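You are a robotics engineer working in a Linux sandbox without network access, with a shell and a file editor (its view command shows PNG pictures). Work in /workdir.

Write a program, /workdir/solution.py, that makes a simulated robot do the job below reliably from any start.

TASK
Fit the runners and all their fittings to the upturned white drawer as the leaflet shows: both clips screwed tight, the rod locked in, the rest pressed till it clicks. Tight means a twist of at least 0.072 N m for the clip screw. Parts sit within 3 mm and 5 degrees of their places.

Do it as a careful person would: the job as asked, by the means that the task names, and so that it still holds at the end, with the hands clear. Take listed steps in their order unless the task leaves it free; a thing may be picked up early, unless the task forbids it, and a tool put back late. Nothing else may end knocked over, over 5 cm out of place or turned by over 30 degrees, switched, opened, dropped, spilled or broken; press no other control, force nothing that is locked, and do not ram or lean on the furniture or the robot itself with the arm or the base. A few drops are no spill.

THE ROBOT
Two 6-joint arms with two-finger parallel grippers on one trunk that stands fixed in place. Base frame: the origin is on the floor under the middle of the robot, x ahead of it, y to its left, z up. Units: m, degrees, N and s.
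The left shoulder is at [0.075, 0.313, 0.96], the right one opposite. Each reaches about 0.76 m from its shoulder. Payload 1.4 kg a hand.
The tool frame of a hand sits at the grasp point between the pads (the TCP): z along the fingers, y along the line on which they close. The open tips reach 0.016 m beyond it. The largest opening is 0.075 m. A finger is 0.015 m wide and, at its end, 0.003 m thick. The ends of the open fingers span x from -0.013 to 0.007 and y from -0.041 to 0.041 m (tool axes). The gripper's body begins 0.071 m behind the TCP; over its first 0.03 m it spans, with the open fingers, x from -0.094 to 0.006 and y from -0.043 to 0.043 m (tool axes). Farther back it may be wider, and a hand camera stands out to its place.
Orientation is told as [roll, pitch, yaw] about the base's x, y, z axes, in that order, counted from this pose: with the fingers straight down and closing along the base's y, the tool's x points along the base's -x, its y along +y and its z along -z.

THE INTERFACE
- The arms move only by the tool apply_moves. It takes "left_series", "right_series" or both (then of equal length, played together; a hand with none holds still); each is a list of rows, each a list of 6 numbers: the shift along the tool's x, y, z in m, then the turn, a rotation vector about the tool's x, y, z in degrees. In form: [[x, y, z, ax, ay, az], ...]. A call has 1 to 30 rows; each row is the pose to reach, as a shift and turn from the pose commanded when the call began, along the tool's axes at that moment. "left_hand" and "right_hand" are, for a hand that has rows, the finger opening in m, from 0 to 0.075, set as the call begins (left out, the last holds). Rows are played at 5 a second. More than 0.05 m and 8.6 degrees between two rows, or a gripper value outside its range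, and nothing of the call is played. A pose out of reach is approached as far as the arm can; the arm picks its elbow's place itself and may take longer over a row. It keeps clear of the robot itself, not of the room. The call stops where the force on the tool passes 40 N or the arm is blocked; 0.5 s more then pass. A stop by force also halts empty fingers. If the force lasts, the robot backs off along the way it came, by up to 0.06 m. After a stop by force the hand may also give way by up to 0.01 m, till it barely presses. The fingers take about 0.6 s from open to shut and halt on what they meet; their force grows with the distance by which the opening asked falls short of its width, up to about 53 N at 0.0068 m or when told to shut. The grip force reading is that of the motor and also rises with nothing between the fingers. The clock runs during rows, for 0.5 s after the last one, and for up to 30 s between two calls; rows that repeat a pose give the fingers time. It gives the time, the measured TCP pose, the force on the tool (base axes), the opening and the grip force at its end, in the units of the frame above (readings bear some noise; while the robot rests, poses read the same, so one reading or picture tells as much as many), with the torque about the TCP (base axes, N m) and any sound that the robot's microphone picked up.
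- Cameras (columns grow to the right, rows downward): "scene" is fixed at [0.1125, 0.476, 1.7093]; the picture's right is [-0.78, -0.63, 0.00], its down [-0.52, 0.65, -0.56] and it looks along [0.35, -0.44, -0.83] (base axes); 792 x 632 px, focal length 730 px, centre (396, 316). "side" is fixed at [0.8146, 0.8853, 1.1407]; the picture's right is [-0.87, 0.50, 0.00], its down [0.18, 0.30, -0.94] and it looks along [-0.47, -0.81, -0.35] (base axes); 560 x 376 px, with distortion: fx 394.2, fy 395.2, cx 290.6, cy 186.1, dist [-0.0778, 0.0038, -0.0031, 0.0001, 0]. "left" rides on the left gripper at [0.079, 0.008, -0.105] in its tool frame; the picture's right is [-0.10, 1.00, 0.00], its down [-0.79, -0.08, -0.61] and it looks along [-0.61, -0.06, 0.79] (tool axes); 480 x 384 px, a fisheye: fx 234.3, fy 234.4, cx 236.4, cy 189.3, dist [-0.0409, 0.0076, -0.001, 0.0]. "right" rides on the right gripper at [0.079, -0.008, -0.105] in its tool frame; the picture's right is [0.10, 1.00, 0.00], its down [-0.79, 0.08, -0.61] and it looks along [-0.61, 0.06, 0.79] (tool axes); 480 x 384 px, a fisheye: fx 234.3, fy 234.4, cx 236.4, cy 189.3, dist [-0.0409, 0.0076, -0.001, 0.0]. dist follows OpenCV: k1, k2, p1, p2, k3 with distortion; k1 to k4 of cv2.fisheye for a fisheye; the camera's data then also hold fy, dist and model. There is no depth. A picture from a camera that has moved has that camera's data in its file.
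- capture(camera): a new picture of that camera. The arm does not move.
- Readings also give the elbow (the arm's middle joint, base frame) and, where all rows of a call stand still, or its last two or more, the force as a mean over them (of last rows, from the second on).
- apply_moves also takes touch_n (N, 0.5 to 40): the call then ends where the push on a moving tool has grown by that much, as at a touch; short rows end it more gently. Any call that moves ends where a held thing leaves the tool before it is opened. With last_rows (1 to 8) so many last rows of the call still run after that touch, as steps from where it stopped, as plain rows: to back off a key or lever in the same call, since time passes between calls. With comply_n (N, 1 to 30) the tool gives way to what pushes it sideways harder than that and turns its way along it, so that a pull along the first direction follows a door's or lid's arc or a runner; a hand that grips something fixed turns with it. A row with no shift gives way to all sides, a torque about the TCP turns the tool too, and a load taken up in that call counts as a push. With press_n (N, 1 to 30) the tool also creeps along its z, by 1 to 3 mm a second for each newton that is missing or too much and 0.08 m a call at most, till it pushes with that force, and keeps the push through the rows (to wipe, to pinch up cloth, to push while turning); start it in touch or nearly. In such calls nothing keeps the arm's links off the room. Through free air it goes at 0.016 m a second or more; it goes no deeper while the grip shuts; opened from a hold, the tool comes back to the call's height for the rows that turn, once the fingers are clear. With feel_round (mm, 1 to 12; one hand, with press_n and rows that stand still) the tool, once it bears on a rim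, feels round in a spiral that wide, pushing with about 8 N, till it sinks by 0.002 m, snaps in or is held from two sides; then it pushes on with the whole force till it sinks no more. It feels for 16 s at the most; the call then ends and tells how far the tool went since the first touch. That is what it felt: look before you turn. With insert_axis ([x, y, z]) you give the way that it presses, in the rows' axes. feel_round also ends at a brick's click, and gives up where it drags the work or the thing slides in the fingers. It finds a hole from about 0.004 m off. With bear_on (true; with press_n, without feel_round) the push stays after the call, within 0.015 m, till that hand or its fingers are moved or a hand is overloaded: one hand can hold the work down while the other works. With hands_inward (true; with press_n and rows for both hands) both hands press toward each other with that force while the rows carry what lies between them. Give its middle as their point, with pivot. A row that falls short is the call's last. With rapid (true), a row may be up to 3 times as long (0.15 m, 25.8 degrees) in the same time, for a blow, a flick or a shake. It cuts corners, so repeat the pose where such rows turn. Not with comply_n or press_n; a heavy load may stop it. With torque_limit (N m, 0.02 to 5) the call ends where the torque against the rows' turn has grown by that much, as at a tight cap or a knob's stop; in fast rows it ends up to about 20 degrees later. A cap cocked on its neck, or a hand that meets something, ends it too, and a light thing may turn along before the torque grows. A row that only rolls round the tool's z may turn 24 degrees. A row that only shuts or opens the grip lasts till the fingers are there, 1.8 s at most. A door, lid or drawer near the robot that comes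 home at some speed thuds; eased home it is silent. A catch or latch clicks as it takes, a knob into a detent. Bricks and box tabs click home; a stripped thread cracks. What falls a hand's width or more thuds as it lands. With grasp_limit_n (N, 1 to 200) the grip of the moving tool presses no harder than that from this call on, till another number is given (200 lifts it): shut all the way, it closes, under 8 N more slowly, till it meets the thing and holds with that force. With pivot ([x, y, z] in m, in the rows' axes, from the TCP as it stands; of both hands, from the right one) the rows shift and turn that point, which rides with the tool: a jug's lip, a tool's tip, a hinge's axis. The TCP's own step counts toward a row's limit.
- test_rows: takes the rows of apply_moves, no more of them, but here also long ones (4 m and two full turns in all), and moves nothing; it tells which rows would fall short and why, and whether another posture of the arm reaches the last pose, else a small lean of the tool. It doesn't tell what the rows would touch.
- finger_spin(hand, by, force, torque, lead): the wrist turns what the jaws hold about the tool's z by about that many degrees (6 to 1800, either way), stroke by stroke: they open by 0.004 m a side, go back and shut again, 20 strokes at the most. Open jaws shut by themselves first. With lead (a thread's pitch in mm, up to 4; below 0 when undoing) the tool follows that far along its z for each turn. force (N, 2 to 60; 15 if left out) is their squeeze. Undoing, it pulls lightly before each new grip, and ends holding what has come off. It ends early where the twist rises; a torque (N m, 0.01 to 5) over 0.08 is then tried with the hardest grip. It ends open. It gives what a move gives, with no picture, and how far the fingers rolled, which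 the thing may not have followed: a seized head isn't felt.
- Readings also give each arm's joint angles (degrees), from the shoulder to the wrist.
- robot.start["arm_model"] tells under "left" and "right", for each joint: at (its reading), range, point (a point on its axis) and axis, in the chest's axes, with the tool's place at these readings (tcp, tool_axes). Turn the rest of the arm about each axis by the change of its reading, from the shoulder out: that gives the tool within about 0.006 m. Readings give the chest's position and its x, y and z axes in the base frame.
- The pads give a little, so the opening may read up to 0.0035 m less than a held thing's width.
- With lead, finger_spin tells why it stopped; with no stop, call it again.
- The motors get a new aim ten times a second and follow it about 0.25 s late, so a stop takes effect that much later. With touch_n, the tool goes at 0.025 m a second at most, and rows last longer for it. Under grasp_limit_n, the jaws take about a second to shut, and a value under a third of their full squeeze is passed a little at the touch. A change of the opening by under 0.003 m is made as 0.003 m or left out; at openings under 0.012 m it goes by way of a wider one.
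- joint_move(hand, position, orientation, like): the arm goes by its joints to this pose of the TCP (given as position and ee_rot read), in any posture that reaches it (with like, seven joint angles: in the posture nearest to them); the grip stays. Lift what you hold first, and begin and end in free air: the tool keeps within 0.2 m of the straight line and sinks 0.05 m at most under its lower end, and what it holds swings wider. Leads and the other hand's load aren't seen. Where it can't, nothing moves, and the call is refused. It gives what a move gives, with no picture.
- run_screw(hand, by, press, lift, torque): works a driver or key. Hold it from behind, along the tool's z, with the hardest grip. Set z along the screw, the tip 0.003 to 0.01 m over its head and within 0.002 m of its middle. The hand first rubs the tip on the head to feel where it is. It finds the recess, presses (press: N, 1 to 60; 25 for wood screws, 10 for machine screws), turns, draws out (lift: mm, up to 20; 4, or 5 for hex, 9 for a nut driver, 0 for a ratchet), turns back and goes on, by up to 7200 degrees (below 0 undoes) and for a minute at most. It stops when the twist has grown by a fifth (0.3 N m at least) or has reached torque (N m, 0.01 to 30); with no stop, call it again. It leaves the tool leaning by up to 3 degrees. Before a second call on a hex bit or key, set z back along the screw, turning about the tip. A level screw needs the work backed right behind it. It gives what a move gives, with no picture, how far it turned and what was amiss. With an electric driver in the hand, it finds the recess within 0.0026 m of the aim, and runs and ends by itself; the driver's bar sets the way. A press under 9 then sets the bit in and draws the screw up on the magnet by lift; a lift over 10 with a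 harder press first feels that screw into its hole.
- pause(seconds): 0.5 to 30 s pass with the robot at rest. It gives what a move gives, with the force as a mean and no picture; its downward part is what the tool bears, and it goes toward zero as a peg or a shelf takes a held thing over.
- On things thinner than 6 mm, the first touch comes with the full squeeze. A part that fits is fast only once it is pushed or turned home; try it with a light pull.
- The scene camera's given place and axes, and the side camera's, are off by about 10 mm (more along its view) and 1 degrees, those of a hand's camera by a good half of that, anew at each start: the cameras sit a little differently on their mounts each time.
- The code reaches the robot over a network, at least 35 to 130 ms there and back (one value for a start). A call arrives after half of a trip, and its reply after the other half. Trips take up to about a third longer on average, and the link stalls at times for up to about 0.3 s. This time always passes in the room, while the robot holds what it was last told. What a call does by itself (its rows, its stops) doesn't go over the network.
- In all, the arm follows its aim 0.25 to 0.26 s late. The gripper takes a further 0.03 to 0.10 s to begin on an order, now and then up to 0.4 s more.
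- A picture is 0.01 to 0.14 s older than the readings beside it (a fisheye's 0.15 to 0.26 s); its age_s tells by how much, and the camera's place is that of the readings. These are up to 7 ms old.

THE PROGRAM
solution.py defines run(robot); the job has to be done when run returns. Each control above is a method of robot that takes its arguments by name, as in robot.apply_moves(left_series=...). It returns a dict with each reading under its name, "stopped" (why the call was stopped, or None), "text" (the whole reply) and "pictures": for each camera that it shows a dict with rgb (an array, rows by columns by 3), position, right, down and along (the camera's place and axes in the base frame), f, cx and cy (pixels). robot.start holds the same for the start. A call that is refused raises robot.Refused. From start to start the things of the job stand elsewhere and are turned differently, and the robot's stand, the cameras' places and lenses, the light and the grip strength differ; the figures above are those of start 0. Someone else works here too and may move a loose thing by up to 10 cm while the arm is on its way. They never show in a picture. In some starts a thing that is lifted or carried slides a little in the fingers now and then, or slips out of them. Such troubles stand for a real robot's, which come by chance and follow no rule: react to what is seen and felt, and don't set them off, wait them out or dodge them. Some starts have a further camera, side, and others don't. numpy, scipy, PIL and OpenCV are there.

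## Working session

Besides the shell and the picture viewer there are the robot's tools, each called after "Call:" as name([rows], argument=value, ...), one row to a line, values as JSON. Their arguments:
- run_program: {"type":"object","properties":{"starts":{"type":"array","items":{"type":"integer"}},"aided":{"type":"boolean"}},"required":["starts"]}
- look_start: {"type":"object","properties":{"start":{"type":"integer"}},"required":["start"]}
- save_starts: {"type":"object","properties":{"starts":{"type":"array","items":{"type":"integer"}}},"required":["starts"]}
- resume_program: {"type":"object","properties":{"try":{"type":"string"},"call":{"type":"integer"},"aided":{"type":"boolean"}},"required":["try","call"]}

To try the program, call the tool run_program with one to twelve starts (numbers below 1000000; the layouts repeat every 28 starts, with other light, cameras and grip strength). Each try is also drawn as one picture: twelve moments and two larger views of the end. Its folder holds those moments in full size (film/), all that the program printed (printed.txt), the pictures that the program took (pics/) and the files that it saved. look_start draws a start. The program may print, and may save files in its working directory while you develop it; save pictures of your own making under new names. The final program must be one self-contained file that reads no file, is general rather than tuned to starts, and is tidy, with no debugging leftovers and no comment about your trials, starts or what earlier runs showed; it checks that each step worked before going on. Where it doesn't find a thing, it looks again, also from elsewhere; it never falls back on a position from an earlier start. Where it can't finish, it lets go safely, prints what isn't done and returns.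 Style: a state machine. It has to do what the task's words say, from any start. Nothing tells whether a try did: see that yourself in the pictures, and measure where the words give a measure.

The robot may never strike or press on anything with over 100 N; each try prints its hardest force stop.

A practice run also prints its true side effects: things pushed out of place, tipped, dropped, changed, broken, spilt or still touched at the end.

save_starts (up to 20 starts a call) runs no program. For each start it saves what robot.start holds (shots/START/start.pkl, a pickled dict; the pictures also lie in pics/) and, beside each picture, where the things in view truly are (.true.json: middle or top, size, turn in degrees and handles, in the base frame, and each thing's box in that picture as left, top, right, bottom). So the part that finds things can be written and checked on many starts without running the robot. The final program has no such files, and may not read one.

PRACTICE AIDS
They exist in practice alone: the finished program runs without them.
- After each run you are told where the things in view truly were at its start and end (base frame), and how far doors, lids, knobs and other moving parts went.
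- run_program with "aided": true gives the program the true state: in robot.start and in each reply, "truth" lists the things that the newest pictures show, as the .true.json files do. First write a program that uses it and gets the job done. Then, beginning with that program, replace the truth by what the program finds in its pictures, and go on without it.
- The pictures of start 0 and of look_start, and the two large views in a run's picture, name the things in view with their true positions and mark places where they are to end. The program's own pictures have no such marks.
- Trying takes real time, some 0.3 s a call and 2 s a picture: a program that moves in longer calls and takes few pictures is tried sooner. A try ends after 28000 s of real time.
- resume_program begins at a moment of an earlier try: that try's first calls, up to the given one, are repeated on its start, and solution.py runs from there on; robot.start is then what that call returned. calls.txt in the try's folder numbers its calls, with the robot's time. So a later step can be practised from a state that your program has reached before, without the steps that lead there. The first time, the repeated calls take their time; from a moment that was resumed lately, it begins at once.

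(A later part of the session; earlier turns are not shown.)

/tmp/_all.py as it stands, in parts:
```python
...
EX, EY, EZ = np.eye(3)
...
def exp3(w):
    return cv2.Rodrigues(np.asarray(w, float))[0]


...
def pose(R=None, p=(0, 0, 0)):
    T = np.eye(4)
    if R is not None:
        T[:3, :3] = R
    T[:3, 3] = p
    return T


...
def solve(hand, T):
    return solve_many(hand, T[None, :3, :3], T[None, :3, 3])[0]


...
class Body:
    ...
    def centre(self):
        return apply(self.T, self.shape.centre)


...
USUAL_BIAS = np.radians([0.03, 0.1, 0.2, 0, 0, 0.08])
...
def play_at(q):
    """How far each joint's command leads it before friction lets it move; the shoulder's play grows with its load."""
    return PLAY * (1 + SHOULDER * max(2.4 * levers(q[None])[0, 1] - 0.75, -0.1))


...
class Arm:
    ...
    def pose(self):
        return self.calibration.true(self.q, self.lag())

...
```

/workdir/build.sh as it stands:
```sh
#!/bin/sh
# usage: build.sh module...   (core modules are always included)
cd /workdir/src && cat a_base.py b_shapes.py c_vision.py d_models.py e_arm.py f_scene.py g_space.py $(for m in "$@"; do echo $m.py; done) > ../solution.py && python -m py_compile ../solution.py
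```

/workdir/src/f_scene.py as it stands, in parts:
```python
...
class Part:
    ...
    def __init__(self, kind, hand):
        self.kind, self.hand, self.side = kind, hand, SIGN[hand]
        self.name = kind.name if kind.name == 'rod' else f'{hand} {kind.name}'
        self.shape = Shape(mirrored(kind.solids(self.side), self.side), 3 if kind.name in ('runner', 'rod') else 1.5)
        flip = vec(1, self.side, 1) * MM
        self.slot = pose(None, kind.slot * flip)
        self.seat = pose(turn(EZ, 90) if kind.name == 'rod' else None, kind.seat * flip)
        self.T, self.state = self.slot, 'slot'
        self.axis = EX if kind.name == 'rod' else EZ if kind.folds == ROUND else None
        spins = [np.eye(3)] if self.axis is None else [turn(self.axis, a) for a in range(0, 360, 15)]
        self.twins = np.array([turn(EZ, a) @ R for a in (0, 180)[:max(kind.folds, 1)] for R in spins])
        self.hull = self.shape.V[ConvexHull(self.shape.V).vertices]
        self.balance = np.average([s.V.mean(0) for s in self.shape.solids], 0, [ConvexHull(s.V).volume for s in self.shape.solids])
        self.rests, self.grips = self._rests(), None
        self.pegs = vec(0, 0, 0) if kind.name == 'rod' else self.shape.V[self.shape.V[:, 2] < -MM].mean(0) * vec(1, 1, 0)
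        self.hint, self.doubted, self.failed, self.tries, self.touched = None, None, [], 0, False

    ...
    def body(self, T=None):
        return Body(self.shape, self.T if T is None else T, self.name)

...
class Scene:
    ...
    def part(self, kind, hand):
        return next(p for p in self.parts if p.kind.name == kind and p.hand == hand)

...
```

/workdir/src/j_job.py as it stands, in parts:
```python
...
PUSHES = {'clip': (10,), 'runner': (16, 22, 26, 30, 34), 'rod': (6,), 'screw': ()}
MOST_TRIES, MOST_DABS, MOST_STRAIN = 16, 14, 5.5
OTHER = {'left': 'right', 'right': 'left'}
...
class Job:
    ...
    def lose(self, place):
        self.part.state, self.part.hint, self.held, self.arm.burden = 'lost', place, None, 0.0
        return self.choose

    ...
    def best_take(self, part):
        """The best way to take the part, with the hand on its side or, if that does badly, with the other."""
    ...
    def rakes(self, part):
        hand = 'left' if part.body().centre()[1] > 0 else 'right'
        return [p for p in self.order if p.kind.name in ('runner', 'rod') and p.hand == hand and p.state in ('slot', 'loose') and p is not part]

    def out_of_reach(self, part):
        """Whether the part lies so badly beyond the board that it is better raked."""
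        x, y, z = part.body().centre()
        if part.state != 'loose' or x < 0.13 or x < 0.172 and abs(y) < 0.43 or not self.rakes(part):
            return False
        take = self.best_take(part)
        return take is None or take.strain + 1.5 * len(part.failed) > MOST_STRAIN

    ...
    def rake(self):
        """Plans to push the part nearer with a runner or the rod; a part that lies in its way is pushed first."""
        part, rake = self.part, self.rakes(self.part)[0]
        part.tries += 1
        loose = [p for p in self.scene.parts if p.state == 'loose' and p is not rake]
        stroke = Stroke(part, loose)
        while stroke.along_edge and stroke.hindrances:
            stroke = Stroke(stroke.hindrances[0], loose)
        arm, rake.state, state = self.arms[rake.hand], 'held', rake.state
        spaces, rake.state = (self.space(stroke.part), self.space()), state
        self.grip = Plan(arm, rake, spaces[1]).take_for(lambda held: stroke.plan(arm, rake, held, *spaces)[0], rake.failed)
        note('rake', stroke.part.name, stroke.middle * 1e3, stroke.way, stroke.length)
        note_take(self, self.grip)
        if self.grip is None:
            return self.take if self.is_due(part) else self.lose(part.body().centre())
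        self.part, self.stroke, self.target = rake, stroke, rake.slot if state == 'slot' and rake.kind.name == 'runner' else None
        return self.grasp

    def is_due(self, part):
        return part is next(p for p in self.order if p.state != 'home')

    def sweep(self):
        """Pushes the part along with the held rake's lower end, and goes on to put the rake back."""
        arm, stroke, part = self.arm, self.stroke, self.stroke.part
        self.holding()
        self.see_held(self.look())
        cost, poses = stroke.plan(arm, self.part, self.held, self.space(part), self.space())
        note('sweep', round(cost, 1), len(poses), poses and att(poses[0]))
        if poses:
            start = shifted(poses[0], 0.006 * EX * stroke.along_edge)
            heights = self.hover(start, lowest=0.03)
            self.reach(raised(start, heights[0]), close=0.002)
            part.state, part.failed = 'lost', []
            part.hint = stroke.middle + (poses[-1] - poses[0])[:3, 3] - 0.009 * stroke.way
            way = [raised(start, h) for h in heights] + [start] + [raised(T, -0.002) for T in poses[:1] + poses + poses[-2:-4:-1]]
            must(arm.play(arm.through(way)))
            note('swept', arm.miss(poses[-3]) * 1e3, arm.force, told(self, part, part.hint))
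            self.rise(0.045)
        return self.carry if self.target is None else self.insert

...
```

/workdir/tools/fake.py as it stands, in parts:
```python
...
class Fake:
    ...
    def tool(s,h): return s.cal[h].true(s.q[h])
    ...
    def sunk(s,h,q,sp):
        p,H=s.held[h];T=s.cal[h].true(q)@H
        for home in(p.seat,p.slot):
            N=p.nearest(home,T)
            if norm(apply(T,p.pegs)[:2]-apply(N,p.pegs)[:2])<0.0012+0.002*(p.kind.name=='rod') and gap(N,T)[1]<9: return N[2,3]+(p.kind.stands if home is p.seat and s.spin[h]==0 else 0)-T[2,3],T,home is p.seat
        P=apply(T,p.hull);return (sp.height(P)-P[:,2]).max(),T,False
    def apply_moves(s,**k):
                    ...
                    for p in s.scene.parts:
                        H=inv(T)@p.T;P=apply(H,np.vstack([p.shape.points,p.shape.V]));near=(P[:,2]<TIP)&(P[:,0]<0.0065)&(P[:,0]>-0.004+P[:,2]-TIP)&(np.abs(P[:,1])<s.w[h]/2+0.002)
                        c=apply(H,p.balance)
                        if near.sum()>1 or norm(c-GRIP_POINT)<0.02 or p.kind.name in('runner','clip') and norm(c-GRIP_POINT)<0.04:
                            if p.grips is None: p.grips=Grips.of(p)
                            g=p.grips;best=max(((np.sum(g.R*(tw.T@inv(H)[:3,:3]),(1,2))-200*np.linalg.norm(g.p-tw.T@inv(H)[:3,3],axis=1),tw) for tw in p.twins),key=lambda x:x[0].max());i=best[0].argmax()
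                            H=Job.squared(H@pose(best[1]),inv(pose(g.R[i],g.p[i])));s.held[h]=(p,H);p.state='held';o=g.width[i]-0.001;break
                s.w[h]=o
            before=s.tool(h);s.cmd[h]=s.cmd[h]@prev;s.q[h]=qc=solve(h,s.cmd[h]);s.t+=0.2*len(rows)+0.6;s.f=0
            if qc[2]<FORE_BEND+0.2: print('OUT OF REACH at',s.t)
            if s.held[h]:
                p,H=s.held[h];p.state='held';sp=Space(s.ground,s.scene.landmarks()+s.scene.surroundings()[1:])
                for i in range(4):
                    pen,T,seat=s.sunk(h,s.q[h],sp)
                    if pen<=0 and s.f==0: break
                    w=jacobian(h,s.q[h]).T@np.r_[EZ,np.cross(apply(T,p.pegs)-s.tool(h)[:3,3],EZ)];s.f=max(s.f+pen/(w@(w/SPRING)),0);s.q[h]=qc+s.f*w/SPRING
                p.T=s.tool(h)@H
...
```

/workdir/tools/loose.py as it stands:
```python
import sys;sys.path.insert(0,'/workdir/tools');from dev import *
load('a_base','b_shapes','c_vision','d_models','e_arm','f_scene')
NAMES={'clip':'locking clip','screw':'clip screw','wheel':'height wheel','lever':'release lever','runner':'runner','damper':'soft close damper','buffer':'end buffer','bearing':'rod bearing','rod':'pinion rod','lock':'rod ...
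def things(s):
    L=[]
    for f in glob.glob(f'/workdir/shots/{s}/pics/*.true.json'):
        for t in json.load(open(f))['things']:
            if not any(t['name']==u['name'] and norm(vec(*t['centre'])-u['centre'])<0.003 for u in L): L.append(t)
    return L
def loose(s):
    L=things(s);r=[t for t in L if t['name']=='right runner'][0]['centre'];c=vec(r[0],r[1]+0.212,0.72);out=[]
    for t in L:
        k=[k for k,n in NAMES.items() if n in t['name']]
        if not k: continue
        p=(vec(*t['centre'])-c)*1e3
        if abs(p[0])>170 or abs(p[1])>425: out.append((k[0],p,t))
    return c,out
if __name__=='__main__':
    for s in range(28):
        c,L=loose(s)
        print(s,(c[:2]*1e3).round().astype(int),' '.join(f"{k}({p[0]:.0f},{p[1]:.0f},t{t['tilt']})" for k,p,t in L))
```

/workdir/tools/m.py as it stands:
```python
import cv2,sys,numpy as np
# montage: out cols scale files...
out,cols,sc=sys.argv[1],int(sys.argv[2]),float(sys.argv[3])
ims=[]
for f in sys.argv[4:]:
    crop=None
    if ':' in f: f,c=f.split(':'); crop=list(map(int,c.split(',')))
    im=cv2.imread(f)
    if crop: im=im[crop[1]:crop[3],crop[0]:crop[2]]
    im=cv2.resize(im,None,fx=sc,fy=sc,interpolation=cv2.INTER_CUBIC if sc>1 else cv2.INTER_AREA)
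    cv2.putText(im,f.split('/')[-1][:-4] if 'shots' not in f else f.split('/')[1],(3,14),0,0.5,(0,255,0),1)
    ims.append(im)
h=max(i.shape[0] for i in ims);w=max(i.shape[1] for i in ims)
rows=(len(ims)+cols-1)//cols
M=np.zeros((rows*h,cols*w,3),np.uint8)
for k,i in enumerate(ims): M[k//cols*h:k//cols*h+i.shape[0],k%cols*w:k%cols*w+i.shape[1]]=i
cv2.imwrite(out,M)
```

```bash
cd /workdir && sed -n 272,306p src/j_job.py; sed -n 112,178p src/i_find.py; cat tools/dev.py; cat tools/t_rake.py; python tools/loose.py | cut -c1-260
```

```text
        """The best way to take the part, with the hand on its side or, if that does badly, with the other."""
        space = self.space(part)
        plan = Plan(self.arms[part.hand], part, space)
        take = plan.take(part.failed)
        if part.state == 'loose' and (take is None or take.strain > 3.5):
            take = cheapest([take, Plan(self.arms[OTHER[part.hand]], part, space, plan).take(part.failed)])
        return take

    def rakes(self, part):
        hand = 'left' if part.body().centre()[1] > 0 else 'right'
        return [p for p in self.order if p.kind.name in ('runner', 'rod') and p.hand == hand and p.state in ('slot', 'loose') and p is not part]

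    def out_of_reach(self, part):
        """Whether the part lies so badly beyond the board that it is better raked."""
        x, y, z = part.body().centre()
        if part.state != 'loose' or x < 0.13 or x < 0.172 and abs(y) < 0.43 or not self.rakes(part):
            return False
        take = self.best_take(part)
        return take is None or take.strain + 1.5 * len(part.failed) > MOST_STRAIN

    def take(self):
        self.part.tries += 1
        self.grip = self.best_take(self.part)
        note_take(self, self.grip)
        return self.grasp if self.grip else self.lose(self.part.body().centre())

    def confirm(self, view):
        """The part's pose from a close view, or None if it isn't where it was; a pose that was found twice is trusted."""
        part = self.part
        if part.state == 'loose':
            prior = stiffness((0.0015, 0.0015, 0.0012), (1.5, 1.5, 4))
        else:
            prior = stiffness((0.01, 0.0004, 0.0004), 0.3) if part.kind.name == 'rod' else stiffness(0.0004, 0.7)
        score, T = self.refit(view, part.T, prior)
        shown = self.shows(view, T)
        self.area = len(pixels) * (far / patch.view.focal[0]) ** 2
        self.light = float(np.median(patch.light[pixels]))
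        self.girth = math.sqrt(np.linalg.eigvalsh(np.cov(patch.pixels[pixels].T))[0] + 0.1) * 4 * far / patch.view.focal[0]

    def unlike(self, part):
        """How badly the spot's size and shade suit the part."""
        paint = main_paint(part)
        if FAMILY[paint] != self.family:
            return math.inf
        size = math.log(self.area / (0.22 * ConvexHull(part.hull).area))
        shade = self.light - LIGHTNESS.get(list(PAINTS)[paint], self.light)
        return (size / (1.1 if size < 0 else 0.5)) ** 2 + (shade / 0.55) ** 2 + self.far / 0.25


def spots_in(view, scene, part=None):
    patch = Patch(view, scene, part)
    spots = [Spot(patch, pixels, family) for family in (NEUTRAL, RED, ORANGE, BLUE) for pixels in patch.blobs(family) if len(pixels) > 14]
    return [s for s in spots if s.area > 25 * MM * MM and s.girth > 0.0045 and s.far < 0.42]


def even_turns(step):
    """Downward directions spread evenly over the sphere."""
    n = int(41253 / step ** 2)
    z, a = 1 - (2 * np.arange(n) + 1) / n, np.arange(n) * math.pi * (3 - math.sqrt(5))
    return np.c_[np.sqrt(1 - z * z) * np.cos(a), np.sqrt(1 - z * z) * np.sin(a), z]


def orientations(part):
    """Orientations to try for a loose part, each with the number of its rest, or -1 if it leans."""
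    if part.axis is None:
        downs = even_turns(13)
    else:
        downs = np.array([turn(EY, a) @ part.axis for a in range(0, 181, 6)])
    yaws = lambda step: np.array([turn(EZ, a) for a in range(0, 360, step)])
    flat = np.vstack([yaws(4) @ facing(down) for down, _ in part.rests])
    others = np.vstack([yaws(12) @ facing(down) for down in downs])
    return np.vstack([flat, others]), np.r_[np.repeat(np.arange(len(part.rests)), 90), np.full(len(others), -1)]


class Sighting:
    """The pose of a part near a place, from its outline and edges in some views."""

    def __init__(self, part, views, scene, space, place):
        self.part, self.views, self.space = part, views, space
        self.fixed = scene.landmarks(part) + scene.surroundings(part)
        self.patches = [Patch(v, scene, part, place, 1.5 * part.shape.radius + 0.012) for v in views]
        self.masks = [self._mask(patch, place) for patch in self.patches]
        self.score, self.lead, self.T = 0.0, 0.0, None
        if max(mask.sum() for mask in self.masks) < 20:
            return
        self.ranked = sorted((self.polished(*guess) for guess in self._guesses()), key=lambda found: -found[0])
        self.score, self.T = self.ranked[0][:2]
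        self.lead = self.score - max([s for s, T, *_ in self.ranked if part.apart(T, self.T) > 0.004], default=0.0)

    def _mask(self, patch, place):
        mask, way = np.zeros(len(patch.pixels), bool), unit(place - patch.eye)
        blobs = patch.blobs(FAMILY[main_paint(self.part)])
        misses = [np.linalg.norm(patch.rays[b] - way, axis=1).min() * norm(place - patch.eye) for b in blobs]
        near = [(len(b) / (1 + (miss / 0.006) ** 2), i) for i, (b, miss) in enumerate(zip(blobs, misses)) if miss < 0.02]
        if near:
            first = blobs[max(near)[1]]
            for b in blobs:
                spread = np.linalg.norm(patch.rays[b] - patch.rays[first].mean(0), axis=1).max() * norm(place - patch.eye)
                mask[b] = b is first or (spread < self.part.shape.radius and len(b) > 8)
            mask = patch.filled(mask)
            patch.shows[mask] = FAMILY[main_paint(self.part)]
        return mask
import sys,json,glob,pickle,os,time
def load(*names):
    src=''.join(open(f'/workdir/src/{n}.py').read() for n in names)
    open('/tmp/_all.py','w').write(src)
    g=sys._getframe(1).f_globals
    exec(compile(src,'/tmp/_all.py','exec'),g)
import cv2,numpy as np
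np.set_printoptions(precision=4,suppress=True,linewidth=160)
def pic(f):
    p=json.load(open(f[:-4]+'.json')); p['rgb']=cv2.imread(f)[:,:,::-1].copy(); return p
def draw(view,sets,sc=2,agree=None,crop=None,gamma=0.7):
    im=(np.clip(view.rgb/np.percentile(view.rgb,99),0,1)**gamma*255).astype(np.uint8)[:,:,::-1]
    x0,y0=0,0
    if crop is not None:
        x0,y0,S=int(crop[0]-crop[2]//2),int(crop[1]-crop[2]//2),crop[2]
        im=cv2.copyMakeBorder(im,400,400,400,400,0)[y0+400:y0+400+S,x0+400:x0+400+S]
    im=cv2.resize(im,None,fx=sc,fy=sc,interpolation=cv2.INTER_CUBIC)
    for k,px in enumerate(sets):
        for i,p in enumerate(px):
            a=1 if agree is None else agree[k][i]
            q=((p-[x0,y0]+0.5)*sc-0.5)*16
            if abs(q).max()<1e6: cv2.circle(im,(int(q[0]),int(q[1])),12,(0,255,0) if a>0.4 else (255,0,255),-1,cv2.LINE_AA,4)
    return im
def grid(ims,cols,out='/workdir/v/a.png'):
    h=max(i.shape[0] for i in ims);w=max(i.shape[1] for i in ims)
    M=np.zeros(((len(ims)+cols-1)//cols*h,cols*w,3),np.uint8)
    for k,i in enumerate(ims): M[k//cols*h:k//cols*h+i.shape[0],k%cols*w:k%cols*w+i.shape[1]]=i
    cv2.imwrite(out,M)
def truth(s):
    return json.load(open(f'/workdir/shots/{s}/pics/000_scene.true.json'))['things']
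def centre(s):
    t={x['name']:x['centre'] for x in truth(s%28)}
    r=t['right runner']
    return np.array([r[0],r[1]+0.212,0.72])
def views_of(folder):
    """Views saved by a survey, rebuilt."""
    g=sys._getframe(1).f_globals;out=[];G={h:g['Gripper'](h) for h in('left','right')}
    for d in pickle.load(open(folder+'/views.pkl','rb')):
        v=g['View'](dict(rgb=d['rgb'],f=d['focal'][0],fy=d['focal'][1],cx=d['middle'][0],cy=d['middle'][1],dist=d['dist'],model=d['model'],right=[1,0,0],down=[0,1,0],along=[0,0,1],position=[0,0,0]))
        v.T=d['T'];v.own=[g['Body'](b.shape,T) for b,T in zip(G[d['hand']].bodies(0.07),d['own'])];v.tag=d['tag'];v.hand=d['hand'];v.score=d['score'];v.placed=v.score>0.42;out.append(v)
    return out
def logged(folder):
    f=open(folder+'/views.pk','rb');L=[]
    while True:
        try: L.append(pickle.load(f))
        except EOFError: return L
def view_of(folder,n,L=None):
    """Logged view number n of a run, rebuilt; also its record."""
    g=sys._getframe(1).f_globals;L=L or logged(folder);d=L[n-1]
    files=sorted((f for f in glob.glob(folder+'/pics/*.png') if not os.path.basename(f).startswith('000') and f.endswith(('left.png','right.png'))),key=lambda f:int(os.path.basename(f).split('_')[0]))
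    v=g['View'](pic(files[n-1]));v.T=d['T'];v.tool=d['tool'];v.own=[g['Body'](b.shape,T) for b,T in zip(g['Gripper'](d['hand']).bodies(0.07),d['own'])];v.score=d['score']
    return v,d
def scene_of(scene,d):
    for p,(s,T) in zip(scene.parts,d['parts']): p.state,p.T=s,T
    return scene
def outline(view,bodies,fixed=()):
    g=sys._getframe(1).f_globals;e=g['Edges'](view,bodies,list(fixed));return view.project(e.P)
def arm_of(folder,n,L=None):
    """An Arm calibrated by the logged views up to number n, standing where it took that view."""
    g=sys._getframe(1).f_globals;L=L or logged(folder);d=L[n-1];hand=d['hand']
    A=g['Arm'].__new__(g['Arm']);A.hand,A.side,A.gripper,A.mount,A.q=hand,g['SIGN'][hand],g['Gripper'](hand),d['mount'],d['q']
    first=[e for e in L if e['hand']==hand][0];board=g['forward'](hand,first['q'])@g['inv'](first['tool'])
    A.calibration=c=g['Calibration'](hand,g['pose'](None,g['apply'](g['forward'](hand,first['q']),(0,0,0))-first['tool'][:3,3]))
    for e in L[:n]:
        if e['hand']==hand and e['score']>0.4: B=4*c.doubt(e['q']);c.learn(e['q'],0.0,e['tool'],B,np.linalg.inv(np.linalg.inv(B)+g['stiffness'](0.0004,0.1)))
    A.opening=A.width=0.075;A.bias=g['USUAL_BIAS'];A.adrift=False;A.burden=0;A.burden_at=np.zeros(3);A.heard=[];A.command=A.read=g['forward'](hand,A.q);A.rest=g['solve'](hand,g['pose'](g['DOWN'],(0.27,0.42*A.side,0.97)))
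    return A
"""Plans rake strokes for the hard parts."""
import sys;sys.path.insert(0,'/workdir/tools');from t_far import *
hard={(2,'buffer',1),(13,'damper',1),(10,'wheel',-1),(11,'buffer',-1),(14,'screw',-1),(22,'buffer',-1),(22,'wheel',-1),(27,'buffer',-1),(21,'buffer',1)}
half=int(sys.argv[1]);kind='runner'
for far in (False,True):
  for s,arm0,p,q,t in cases(half,far):
   if (s,p.kind.name,np.sign(q[0])) not in hard or abs(q[0])<170: continue
   for hand in (p.hand,'left' if p.hand=='right' else 'right')[:1+(q[0]<0)]:
    arm=FakeArm(hand,inv(arm0.calibration.base))
    for o in scene.parts:
        if o.kind.name not in('clip','screw','lever','wheel'): o.state,o.T='slot',o.slot
    lay_out(p,q,t['tilt'],0);rake=scene.part(kind,hand);out=[];t0=time.time()
    for n in range(3):
        crowded=Space(ground,scene.landmarks(rake)+scene.surroundings(rake)[1:]);p.state='lost';sp=Space(ground,scene.landmarks(rake)+scene.surroundings(rake)[1:]);p.state='loose'
        st=Stroke(p,[]);k=Plan(arm,rake,crowded).take_for(lambda held:st.plan(arm,rake,held,sp,crowded)[0])
        if k is None: out.append('NONE');break
        c,poses=st.plan(arm,rake,k.held,sp,crowded);L=norm((poses[-1]-poses[0])[:3,3]);ax=(poses[0]@k.held)[:3,0]
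        out.append(f"[{k.strain:.1f}+{c:.1f} {att(k.tool)} x{inv(k.held)[0,3]*1e3:.0f} z{poses[0][:3,2].round(1)} ax{(ax*-np.sign(ax[2])).round(1)} {L*1e3:.0f}/{st.length*1e3:.0f}]")
        p.T=shifted(p.T,st.way*(L-0.009))
        if not st.along_edge: break
    print(s,p.name,q[:2].round(),hand,*out,flush=True)
0 [503  55] lever(197,185,t90) buffer(188,348,t91) bearing(198,95,t90) buffer(193,-338,t91)
1 [503 -65] lever(189,196,t90) wheel(50,446,t90) buffer(-187,274,t91) lever(184,-308,t90) buffer(187,-152,t91)
2 [453 -15] lever(-23,452,t90) buffer(-107,447,t91) bearing(76,451,t90) lock(198,344,t0) wheel(8,-453,t90) buffer(186,-95,t91)
3 [ 503 -115] clip(181,160,t36) wheel(-67,439,t38) buffer(189,337,t91) bearing(67,442,t113) buffer(-89,-445,t180) damper(189,-389,t90)
4 [ 353 -115] buffer(65,444,t91) bearing(191,232,t90) buffer(-146,-445,t145)
5 [453  35] wheel(216,375,t180) buffer(-79,444,t91) damper(192,298,t90) wheel(-184,-367,t42) buffer(187,-383,t91)
6 [503 -15] buffer(-136,441,t91) bearing(-190,409,t90) wheel(188,-174,t0) buffer(207,-308,t91)
7 [553 -65] wheel(-185,402,t38) bearing(195,182,t90) buffer(-186,-264,t91)
8 [553 -15] wheel(-50,442,t38) buffer(26,444,t50) lock(192,259,t25) wheel(-185,-362,t38) buffer(-129,-443,t91)
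9 [353  35] lever(197,256,t167) wheel(-165,440,t38) buffer(185,290,t91) wheel(-75,-438,t60) buffer(-53,-447,t91)
10 [453 -65] lock(43,444,t8) wheel(-188,-144,t90) buffer(-65,-445,t91)
11 [453  85] wheel(204,358,t180) buffer(-190,201,t91) bearing(-106,442,t113) lock(183,211,t51) buffer(192,-377,t180)
12 [ 503 -115] wheel(-183,246,t48) buffer(-184,435,t91) lock(189,276,t43) wheel(-145,-443,t0) buffer(-187,-362,t91)
13 [503 -65] damper(189,73,t90) bearing(-13,442,t113) lock(195,333,t0) lever(-78,-446,t90)
14 [353  85] screw(-185,330,t82) lever(189,285,t90) wheel(-183,383,t53) buffer(-47,461,t91) buffer(186,-278,t91)
15 [353 -15] wheel(-75,446,t90) runner(208,367,t90) buffer(21,-442,t91)
16 [ 403 -115] wheel(-143,443,t90) buffer(32,457,t91) wheel(216,-275,t180) buffer(-193,-359,t91)
17 [ 453 -115] buffer(-165,446,t180) lever(189,-281,t167) wheel(199,-181,t90) buffer(-187,-360,t91)
18 [503  35] wheel(-158,472,t180) buffer(189,389,t91) damper(191,306,t90) lever(196,-367,t90) wheel(10,-439,t46)
19 [453  85] buffer(-25,443,t91) bearing(-66,450,t90) lock(190,363,t0) buffer(24,-443,t91)
20 [353 -15] clip(181,-305,t34) screw(39,486,t82) lever(-39,448,t90) buffer(61,448,t91) bearing(193,192,t90)
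21 [553 -65] wheel(-157,438,t59) buffer(186,193,t91) bearing(-19,449,t90) lever(-137,-440,t90) wheel(-184,-385,t90)
22 [403 -65] wheel(35,445,t90) buffer(-187,322,t91) bearing(194,66,t90) wheel(-185,-267,t38) buffer(-187,-307,t91)
23 [503  35] lever(192,327,t90) buffer(-30,444,t91) wheel(185,-243,t38) buffer(-188,-115,t91)
24 [503  35] buffer(-75,458,t91) bearing(61,455,t90) lever(-191,-352,t90) buffer(-187,-386,t145) damper(193,-243,t90)
25 [453  35] buffer(-78,441,t91) bearing(86,452,t90) wheel(-184,-332,t44)
26 [503  35] wheel(-89,438,t47) buffer(193,312,t91) bearing(45,449,t90) wheel(-183,-371,t48) buffer(206,-279,t91)
27 [403  35] bearing(-163,445,t90) lever(-16,-441,t90) wheel(190,-220,t90) buffer(-190,-257,t91)
```

```bash
cd /workdir && python - <<'E'
import re
s=open('src/j_job.py').read()
old=s[s.index("    def out_of_reach(self, part):"):s.index("    def take(self):")]
new='''    def out_of_reach(self, part):
        """Whether the part lies so badly behind or before the board that it is better raked."""
        x, y, _ = part.body().centre()
        if part.state != 'loose' or abs(x) < (0.172 if abs(y) < 0.43 else 0.13) or part.raked > MOST_STROKES or not self.rakes(part):
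            return False
        take = self.best_take(part)
        return take is None or take.strain + 1.5 * len(part.failed) > (5.5 if x > 0 else 8)

'''
s=s.replace(old,new)
s=s.replace("MOST_TRIES, MOST_DABS, MOST_STRAIN = 16, 14, 5.5","MOST_TRIES, MOST_DABS, MOST_STROKES = 20, 14, 8")
s=s.replace("""        part, rake = self.part, self.rakes(self.part)[0]
        part.tries += 1
""","""        part, rake = self.part, self.rakes(self.part)[0]
        part.raked += 1
""")
s=s.replace("""            return self.take if self.is_due(part) else self.lose(part.body().centre())
""","""            part.raked += 2
            return self.lose(part.body().centre())
""")
s=s.replace('''    def is_due(self, part):
        return part is next(p for p in self.order if p.state != 'home')

''','')
s=s.replace("0.006 * EX * stroke.along_edge","0.006 * stroke.across * stroke.along_edge")
open('src/j_job.py','w').write(s)
s=open('src/f_scene.py').read()
s=s.replace("self.hint, self.doubted, self.failed, self.tries, self.touched = None, None, [], 0, False","self.hint, self.doubted, self.failed, self.tries, self.raked, self.touched = None, None, [], 0, 0, False")
open('src/f_scene.py','w').write(s)
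E
export OMP_NUM_THREADS=1; sh build.sh i_find h_grasp j_job x_dev x_run x_all && (timeout 560 python tools/fake.py 0 > /tmp/f0.txt 2>&1 & timeout 560 python tools/fake.py 22 > /tmp/f22.txt 2>&1; wait; tail -5 /tmp/f0.txt /tmp/f22.txt; grep -c . fake/f_start0/log.txt; grep -A8 TROUBLE fake/f_start0/log.txt fake/f_start22/log.txt | head -50)
```

```text
3008tail: option used in invalid context -- 5
```

```bash
cd /workdir && cat /tmp/f0.txt /tmp/f22.txt; for s in 0 22; do grep -v " go \|view \| reach \| stroke \|cover\| dab \| held \|push" fake/f_start$s/log.txt | cut -c1-150 | awk 'NR<60' ; tail -n 3 fake/f_start$s/log.txt; done
```

```text
left: ['left clip', 'right clip', 'right screw', 'right lever', 'right wheel', 'right runner', 'left runner', 'left damper', 'left buffer', 'right damper', 'right buffer', 'right bearing', 'left bearing', 'rod', 'right lock', 'left lock'] troubles 0 sim 9209 calls 3604 real 386 cpu 376 app
0 [('left clip', 'loose'), ('right clip', 'loose'), ('left screw', 'slot'), ('right screw', 'slot'), ('left wheel', 'slot'), ('right wheel', 'slot'), ('left lever', 'loose'), ('right lever', 'slot'), ('left runner', 'slot'), ('right runner', 'slot'), ('left damper', 'slot'), ('right damper', 'slot'), ('left buffer', 'loose'), ('right buffer', 'loose'), ('left bearing', 'loose'), ('right bearing', 'slot'), ('rod', 'slot'), ('left lock', 'slot'), ('right lock', 'loose')]
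left: ['left clip', 'right clip', 'right screw', 'right lever', 'right wheel', 'right runner', 'left runner', 'left damper', 'left buffer', 'right damper', 'right buffer', 'right bearing', 'left bearing', 'rod', 'right lock', 'left lock'] troubles 0 sim 9072 calls 3392 real 381 cpu 369 app
22 [('left clip', 'loose'), ('right clip', 'loose'), ('left screw', 'slot'), ('right screw', 'slot'), ('left wheel', 'loose'), ('right wheel', 'loose'), ('left lever', 'slot'), ('right lever', 'slot'), ('left runner', 'slot'), ('right runner', 'slot'), ('left damper', 'slot'), ('right damper', 'slot'), ('left buffer', 'loose'), ('right buffer', 'loose'), ('left bearing', 'loose'), ('right bearing', 'loose'), ('rod', 'slot'), ('left lock', 'slot'), ('right lock', 'slot')]
    0 board [502.9 55.0 720.0]
   24 missing (right buffer right lock)
   38 sighting ((right buffer 0.97)) 0.32 tilt 90/90 ERR[-0.1 0.0 0.0]
   38 spot [191.8 -336.9 7.0] -5 right buffer
   49 sighting ((right lock 0.95)) 0.18 tilt 0/0 ERR[-0.1 -0.0 -0.0]
   49 spot [192.4 -83.9 7.0] -0.5 right lock
   84 missing (left lever left buffer left bearing)
   97 sighting ((left lever 0.94)) 0.25 tilt 90/90 ERR[-0.0 0.0 0.0]
   97 spot [197.4 183.2 7.0] -3.1 left lever
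  108 sighting ((left buffer 0.96) (left bearing 0.21)) 0.28 tilt 90/90 ERR[-0.1 0.1 0.0]
  108 spot [188.0 346.1 7.0] -3 left buffer
  118 sighting ((left bearing 0.89)) 0.16 tilt 90/90 ERR[0.0 0.0 -0.0]
  118 spot [200.5 91.1 7.0] -0.9 left bearing
  128 == left clip slot 0 #50 [-115.0 285.0 21.0] tilt 0
  128 take L -0.1/0.2 w52 o66 lean0f cz0.0 tip [-3.2 0.0 2.1] c [0.0 1.0 0.0] 
  134 hover 0.89 True [-0.0 0.0 0.0 -0.0 0.0 0.0] tilt 0/0 ERR[-0.0 0.0 0.0]
  141 shut 0.051 0.052 0
  146 leave (True lean0f cz-0.0 [-88.0 72.0 85.0] tilt 0)
  314 leave (True lean0f cz-0.0 [-88.0 72.0 85.0] tilt 0)
  482 leave (False lean9f cz-0.1 [-87.9 297.4 22.9] tilt 8)
  498 laid [-85.3 292.2 27.5] TRUE([-85.7 292.5 25.9] 0 8)
  505 sighting ((left clip 0.91)) 0.08 tilt 8/8 ERR[-0.0 -0.0 0.1]
  505 == left clip loose 1 #190 [-85.7 292.5 26.0] tilt 8
  505 take L -0.1/0.2 w52 o66 lean8f cz-0.1 tip [-3.2 0.0 2.1] c [0.0 1.0 0.0] 
  511 hover 0.88 True [0.0 0.0 -0.2 0.2 0.1 0.0] tilt 8/8 ERR[-0.0 0.0 -0.1]
  518 shut 0.051 0.052 0
  523 leave (True lean0f cz-0.0 [-88.0 72.0 85.0] tilt 0)
  693 leave (True lean0f cz-0.0 [-88.0 72.0 85.0] tilt 0)
  860 leave (False lean8f cz-0.1 [-87.9 297.4 22.9] tilt 8)
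  877 laid [-85.6 292.2 27.3] TRUE([-86.0 292.5 25.9] 0 8)
  884 sighting ((left clip 0.91)) 0.08 tilt 8/8 ERR[0.0 -0.0 0.0]
  884 == left clip loose 2 #328 [-86.0 292.5 25.9] tilt 8
  884 take L -0.1/0.2 w52 o66 lean8f cz-0.1 tip [-3.2 0.0 2.1] c [0.0 1.0 0.0] 
  890 hover 0.89 True [0.0 0.0 -0.2 0.1 -0.2 -0.1] tilt 8/8 ERR[0.0 0.0 -0.1]
  897 shut 0.051 0.052 0
  901 leave (True lean0f cz-0.0 [-88.0 72.0 85.0] tilt 0)
 1071 leave (True lean0f cz-0.0 [-88.0 72.0 85.0] tilt 0)
 1238 leave (False lean8f cz-0.1 [-87.9 297.4 22.9] tilt 8)
 1255 laid [-85.6 292.2 27.4] TRUE([-86.0 292.5 25.9] 0 8)
 1262 sighting ((left clip 0.91)) 0.07 tilt 8/8 ERR[0.0 -0.0 0.0]
 1262 == left clip loose 3 #466 [-86.0 292.5 25.9] tilt 8
 1262 take L -0.1/0.2 w52 o66 lean8f cz-0.1 tip [-3.2 0.0 2.1] c [0.0 1.0 0.0] 
 1268 hover 0.88 True [0.1 0.0 -0.1 0.1 -0.1 -0.0] tilt 8/8 ERR[0.1 0.0 -0.1]
 1275 shut 0.051 0.052 0
 1279 leave (True lean0f cz-0.0 [-88.0 72.0 85.0] tilt 0)
 1450 leave (True lean0f cz-0.0 [-88.0 72.0 85.0] tilt 0)
 1600 leave (False lean8f cz-0.1 [-87.9 297.4 22.9] tilt 8)
 1617 laid [-85.6 292.2 27.3] TRUE([-86.0 292.5 25.9] 0 8)
 1624 sighting ((left clip 0.91)) 0.09 tilt 8/8 ERR[-0.0 0.0 0.0]
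 1624 == left clip loose 4 #604 [-86.0 292.5 25.9] tilt 8
 1624 take L -0.1/0.2 w52 o66 lean8f cz-0.1 tip [-3.2 0.0 2.1] c [0.0 1.0 0.0] 
 1630 hover 0.88 True [0.1 -0.0 -0.1 0.1 -0.0 -0.0] tilt 8/8 ERR[0.0 -0.0 -0.1]
 1637 shut 0.051 0.052 0
 1641 leave (True lean0f cz-0.0 [-88.0 72.0 85.0] tilt 0)
 1811 leave (True lean0f cz-0.0 [-88.0 72.0 85.0] tilt 0)
 1962 leave (False lean8f cz-0.1 [-87.9 297.4 22.9] tilt 8)
 1978 laid [-85.6 292.2 27.4] TRUE([-85.9 292.5 25.9] 0 8)
 1985 sighting ((left clip 0.91)) 0.15 tilt 8/8 ERR[-0.0 0.0 -0.0]
 1985 == left clip loose 5 #742 [-85.9 292.5 25.8] tilt 8
 9201 TIME
 9201 go 1 0
 9209 END sim 9209 calls 3604 real 386 cpu 376 apply_moves 117 capture 118
    0 board [403.1 -65.1 720.0]
   24 missing (right wheel right buffer right bearing)
   35 sighting ((right wheel 0.81) (right bearing 0.5) (right buffer 0.46)) 0.09 tilt 41/41 ERR[0.2 -0.1 -0.0]
   35 spot [-185.0 -265.0 7.0] -5.1 right wheel
   46 sighting ((right buffer 0.96) (right bearing 0.48)) 0.3 tilt 90/90 ERR[0.1 -0.0 0.0]
   46 spot [-185.9 -309.0 7.0] -5 right buffer
   59 sighting ((right bearing 0.96)) 0.19 tilt 90/90 ERR[0.0 -0.0 0.0]
   59 spot [191.3 -107.1 7.0] -0.9 right bearing
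   93 missing (left wheel left buffer left bearing)
  103 sighting ((left buffer 0.95) (left wheel 0.47) (left bearing 0.34)) 0.27 tilt 90/90 ERR[-0.0 0.0 0.1]
  103 spot [-186.2 322.5 7.0] -4.9 left buffer
  115 sighting ((left wheel 0.91) (left bearing 0.27)) 0.23 tilt 90/90 ERR[-0.0 0.0 -0.1]
  115 spot [38.4 446.3 7.0] -3.1 left wheel
  126 sighting ((left bearing 0.91)) 0.12 tilt 90/90 ERR[0.0 -0.1 -0.1]
  126 spot [191.3 65.9 7.0] -0.9 left bearing
  136 == left clip slot 0 #54 [-115.0 285.0 21.0] tilt 0
  136 take L -0.1/0.5 w52 o66 lean10f cz0.0 tip [-3.9 0.0 4.5] c [0.0 1.0 0.0] 
  142 hover 0.89 True [0.0 0.0 -0.0 -0.0 -0.0 -0.1] tilt 0/0 ERR[0.0 0.0 -0.0]
  150 shut 0.051 0.052 0
  154 leave (True lean10f cz-0.0 [-88.0 72.0 85.0] tilt 0)
  326 leave (True lean10f cz-0.0 [-88.0 72.0 85.0] tilt 0)
  496 leave (False lean18f cz-0.1 [-92.6 297.9 22.9] tilt 8)
  510 laid [-104.9 298.8 27.7] TRUE([-104.5 299.0 25.9] 0 8)
  519 sighting ((left clip 0.92)) 0.11 tilt 8/8 ERR[0.0 0.0 0.0]
  519 == left clip loose 1 #194 [-104.5 299.1 25.9] tilt 8
  519 take L -0.1/0.2 w52 o66 lean8f cz-0.1 tip [-3.2 0.0 2.1] c [0.0 1.0 0.0] 
  525 hover 0.89 True [-0.2 0.1 0.4 0.1 0.4 -0.0] tilt 9/8 ERR[-0.1 0.1 0.4]
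  532 shut 0.051 0.052 0
  536 leave (True lean0f cz-0.0 [-88.0 72.0 85.0] tilt 0)
  708 leave (True lean0f cz-0.0 [-88.0 72.0 85.0] tilt 0)
  878 leave (False lean9f cz-0.1 [-92.6 297.9 22.9] tilt 8)
  893 laid [-104.7 298.0 27.7] TRUE([-104.5 298.3 25.9] 0 8)
  902 sighting ((left clip 0.92)) 0.25 tilt 8/8 ERR[0.0 0.0 0.0]
  902 == left clip loose 2 #332 [-104.5 298.3 25.9] tilt 8
  902 take L -0.1/0.2 w52 o66 lean8f cz-0.1 tip [-3.2 0.0 2.1] c [0.0 1.0 0.0] 
  908 hover 0.88 True [-0.1 0.1 0.2 0.3 0.1 0.2] tilt 8/8 ERR[-0.0 0.1 0.2]
  915 shut 0.051 0.052 0
  919 leave (True lean0f cz-0.0 [-88.0 72.0 85.0] tilt 0)
 1091 leave (True lean0f cz-0.0 [-88.0 72.0 85.0] tilt 0)
 1261 leave (False lean9f cz-0.1 [-92.6 297.9 22.9] tilt 8)
 1276 laid [-104.7 298.0 27.7] TRUE([-104.5 298.3 25.9] 0 8)
 1283 sighting ((left clip 0.91)) 0.1 tilt 8/8 ERR[-0.0 0.1 0.1]
 1283 == left clip loose 3 #470 [-104.5 298.4 26.0] tilt 8
 1283 take L -0.1/0.2 w52 o66 lean8f cz-0.1 tip [-3.2 0.0 2.1] c [0.0 1.0 0.0] 
 1289 hover 0.9 True [0.2 -0.2 -0.5 -0.0 -0.1 -0.2] tilt 8/8 ERR[0.2 -0.1 -0.3]
 1296 shut 0.051 0.052 0
 1300 leave (True lean0f cz0.0 [-88.0 72.0 85.0] tilt 0)
 1472 leave (True lean0f cz0.0 [-88.0 72.0 85.0] tilt 0)
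 1642 leave (False lean8f cz-0.1 [-92.6 297.9 22.9] tilt 8)
 1658 laid [-104.3 298.4 27.7] TRUE([-104.0 298.6 25.9] 0 8)
 1664 sighting ((left clip 0.92)) 0.11 tilt 8/8 ERR[0.0 0.0 0.0]
 1664 == left clip loose 4 #608 [-104.0 298.7 25.9] tilt 8
 1664 take L -0.1/0.2 w52 o66 lean8f cz-0.1 tip [-3.2 0.0 2.1] c [0.0 1.0 0.0] 
 1670 hover 0.9 True [0.2 -0.2 -0.4 -0.2 -0.1 -0.1] tilt 8/8 ERR[0.2 -0.1 -0.3]
 1677 shut 0.051 0.052 0
 1682 leave (True lean0f cz-0.0 [-88.0 72.0 85.0] tilt 0)
 1854 leave (True lean0f cz0.0 [-88.0 72.0 85.0] tilt 0)
 2021 leave (False lean8f cz-0.1 [-92.6 297.9 22.9] tilt 8)
 2037 laid [-104.5 298.0 27.7] TRUE([-104.3 298.3 25.9] 0 8)
 9063 TIME
 9063 go 1 0
 9072 END sim 9072 calls 3392 real 381 cpu 369 apply_moves 109 capture 118
```

```bash
cd /workdir && grep " dab " fake/f_start0/log.txt | head -5 | cut -c1-140; python - <<'E'
s=open('/workdir/tools/fake.py').read()
old="before=s.tool(h);s.cmd[h]=s.cmd[h]@prev;s.q[h]=qc=solve(h,s.cmd[h]);s.t+=0.2*len(rows)+0.6;s.f=0"
new="""before=s.tool(h);c0=s.cmd[h];qc=getattr(s,'free',{}).get(h,s.q[h]).copy()
            for r in rows:
                c=solve(h,c0@pose(exp3(np.radians(r[3:])),r[:3]))+USUAL_BIAS;pl=play_at(c)
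                qc=np.where(np.abs(c-qc)>pl,c-np.sign(c-qc)*pl*s.rng.uniform(0.85,1,6),qc)
            s.free={**getattr(s,'free',{}),h:qc};s.cmd[h]=s.cmd[h]@prev;s.q[h]=qc;s.t+=0.2*len(rows)+0.6;s.f=0"""
assert old in s
s=s.replace(old,new).replace("<0.0012+0.002*(p.kind.name=='rod')","<0.003")
open('/workdir/tools/fake.py','w').write(s)
E
export OMP_NUM_THREADS=1; (timeout 400 python tools/fake.py 0 > /tmp/f0.txt 2>&1 & timeout 400 python tools/fake.py 22 > /tmp/f22.txt 2>&1; wait); cat /tmp/f0.txt /tmp/f22.txt | cut -c1-400;  for s in 0 22; do grep "==\|TROUB\|rake\|swe\|Error" fake/f_start$s/log.txt | cut -c1-110 | awk 'NR<50' ; done
```

```text
  162 dab [0.0 0.0 0.0] [-0.8 -7.2 26.7 -2.1 0.1 0.2] TRUE([-88.7 65.3 113.9] 0 2)
  173 dab [0.0 0.0 0.0] [-0.7 -7.3 26.7 -2.1 0.1 0.2] TRUE([-88.6 65.3 113.9] 0 2)
  184 dab [0.0 0.0 0.0] [-0.7 -7.3 26.7 -2.1 0.1 0.2] TRUE([-88.6 65.2 114.0] 0 2)
  195 dab [0.0 0.0 0.0] [-0.8 -7.3 26.7 -2.1 0.1 0.2] TRUE([-88.6 65.2 114.0] 0 2)
  206 dab [0.0 0.0 0.0] [-0.8 -7.3 26.7 -2.1 0.1 0.2] TRUE([-88.7 65.3 113.9] 0 2)
left: ['right screw', 'left screw', 'left lever', 'left wheel', 'right lever', 'right wheel', 'right runner', 'left runner', 'left damper', 'left buffer', 'right damper', 'right buffer', 'right bearing', 'left bearing', 'rod', 'right lock', 'left lock'] troubles 0 sim 9076 calls 3581 real 377 cpu 371 app
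0 [('left screw', 'loose'), ('right screw', 'loose'), ('left wheel', 'slot'), ('right wheel', 'slot'), ('left lever', 'loose'), ('right lever', 'slot'), ('left runner', 'slot'), ('right runner', 'slot'), ('left damper', 'slot'), ('right damper', 'slot'), ('left buffer', 'loose'), ('right buffer', 'loose'), ('left bearing', 'loose'), ('right bearing', 'slot'), ('rod', 'slot'), ('left lock', 'slot')
  128 == left clip slot 0 #50 [-115.0 285.0 21.0] tilt 0
  174 == right clip slot 0 #71 [-115.0 -285.0 21.0] tilt 0
  229 == right screw slot 0 #95 [-135.0 -345.0 19.0] tilt 0
  346 == right screw loose 1 #141 [-87.2 -297.5 21.5] tilt 82
  684 == right screw loose 2 #276 [-85.5 -299.6 21.4] tilt 82
  995 == right screw loose 3 #399 [-85.4 -300.0 21.5] tilt 81
 1199 == right screw loose 4 #479 [-85.7 -300.0 21.5] tilt 82
 1540 == right screw loose 5 #614 [-85.8 -299.7 21.5] tilt 82
 1878 == right screw loose 6 #748 [-85.6 -299.3 21.6] tilt 82
 2217 == right screw loose 7 #882 [-85.5 -299.9 21.5] tilt 82
 2556 == right screw loose 8 #1016 [-85.5 -299.4 21.5] tilt 81
 2896 == right screw loose 9 #1150 [-86.2 -299.6 21.4] tilt 82
 3236 == right screw loose 10 #1284 [-85.7 -299.5 21.5] tilt 82
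 3577 == right screw loose 11 #1418 [-85.5 -299.6 21.4] tilt 82
 3916 == right screw loose 12 #1552 [-85.5 -300.0 21.4] tilt 82
 4254 == right screw loose 13 #1686 [-85.5 -299.8 21.4] tilt 82
 4593 == right screw loose 14 #1820 [-85.9 -299.5 21.6] tilt 82
 4933 == right screw loose 15 #1954 [-85.1 -299.5 21.5] tilt 82
 5270 == right screw loose 16 #2088 [-86.2 -299.8 21.5] tilt 82
 5521 == right screw loose 17 #2187 [-85.5 -299.5 21.4] tilt 82
 5860 == right screw loose 18 #2321 [-85.5 -299.5 21.5] tilt 82
 6198 == right screw loose 19 #2455 [-85.5 -299.5 21.5] tilt 82
 6537 == right screw loose 20 #2589 [-85.2 -299.4 21.5] tilt 82
 6577 == left screw slot 0 #2605 [-135.0 345.0 19.0] tilt 0
 6981 == left screw loose 1 #2772 [-86.5 302.1 21.4] tilt 82
 7322 == left screw loose 2 #2906 [-84.9 300.1 21.5] tilt 82
 7666 == left screw loose 3 #3041 [-85.9 299.9 21.6] tilt 82
 8005 == left screw loose 4 #3175 [-85.7 299.9 21.5] tilt 82
 8352 == left screw loose 5 #3309 [-85.9 299.9 21.6] tilt 82
 8709 == left screw loose 6 #3444 [-85.6 300.1 21.4] tilt 82
  136 == left clip slot 0 #54 [-115.0 285.0 21.0] tilt 0
  183 == right clip slot 0 #75 [-115.0 -285.0 21.0] tilt 0
  510 == right clip loose 1 #212 [-93.6 -297.7 25.9] tilt 8
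  831 == right clip loose 2 #346 [-93.5 -297.6 25.9] tilt 8
  891 == right screw slot 0 #372 [-135.0 -345.0 19.0] tilt 0
 1285 == right screw loose 1 #531 [-87.2 -296.6 21.6] tilt 81
 1646 == right screw loose 2 #677 [2.0 -306.2 21.4] tilt 82
 1998 == right screw loose 3 #813 [3.3 -306.0 21.6] tilt 82
 2349 == right screw loose 4 #948 [4.0 -306.3 21.7] tilt 81
 2354 == right screw lost 5 #950 [4.0 -306.3 21.7] tilt 81
 2371 == right screw loose 6 #956 [4.1 -306.3 21.6] tilt 82
 2413 == right screw loose 7 #972 [2.5 -306.3 21.4] tilt 82
 2420 == right screw lost 8 #974 [2.5 -306.3 21.4] tilt 82
 2437 == right screw loose 9 #980 [2.4 -306.4 21.5] tilt 82
 2479 == right screw loose 10 #996 [2.8 -306.3 21.5] tilt 82
 2830 == right screw loose 11 #1132 [4.0 -306.4 21.6] tilt 82
 3180 == right screw loose 12 #1267 [4.1 -306.4 21.7] tilt 82
 3528 == right screw loose 13 #1402 [4.1 -306.2 21.6] tilt 81
 3881 == right screw loose 14 #1538 [4.2 -306.1 21.5] tilt 82
 4235 == right screw loose 15 #1674 [3.9 -306.3 21.5] tilt 82
 4587 == right screw loose 16 #1810 [4.0 -306.2 21.6] tilt 82
 4944 == right screw loose 17 #1947 [4.1 -306.4 21.6] tilt 82
 5294 == right screw loose 18 #2083 [-84.3 -298.4 21.5] tilt 82
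 5689 == right screw loose 19 #2243 [2.1 -306.3 21.5] tilt 82
 6037 == right screw loose 20 #2378 [4.4 -306.6 21.7] tilt 82
 6078 == left screw slot 0 #2394 [-135.0 345.0 19.0] tilt 0
 6508 == left screw loose 1 #2561 [-93.6 296.2 21.4] tilt 82
 6857 == left screw loose 2 #2697 [-89.9 294.6 21.6] tilt 82
 7216 == left screw loose 3 #2831 [1.6 306.5 21.5] tilt 82
 7577 == left screw loose 4 #2967 [-90.1 294.8 21.4] tilt 82
 7944 == left screw loose 5 #3101 [-91.3 296.8 21.5] tilt 82
 8320 == left screw loose 6 #3235 [-90.6 295.1 21.5] tilt 82
 8694 == left screw loose 7 #3369 [2.2 305.8 21.4] tilt 82
```

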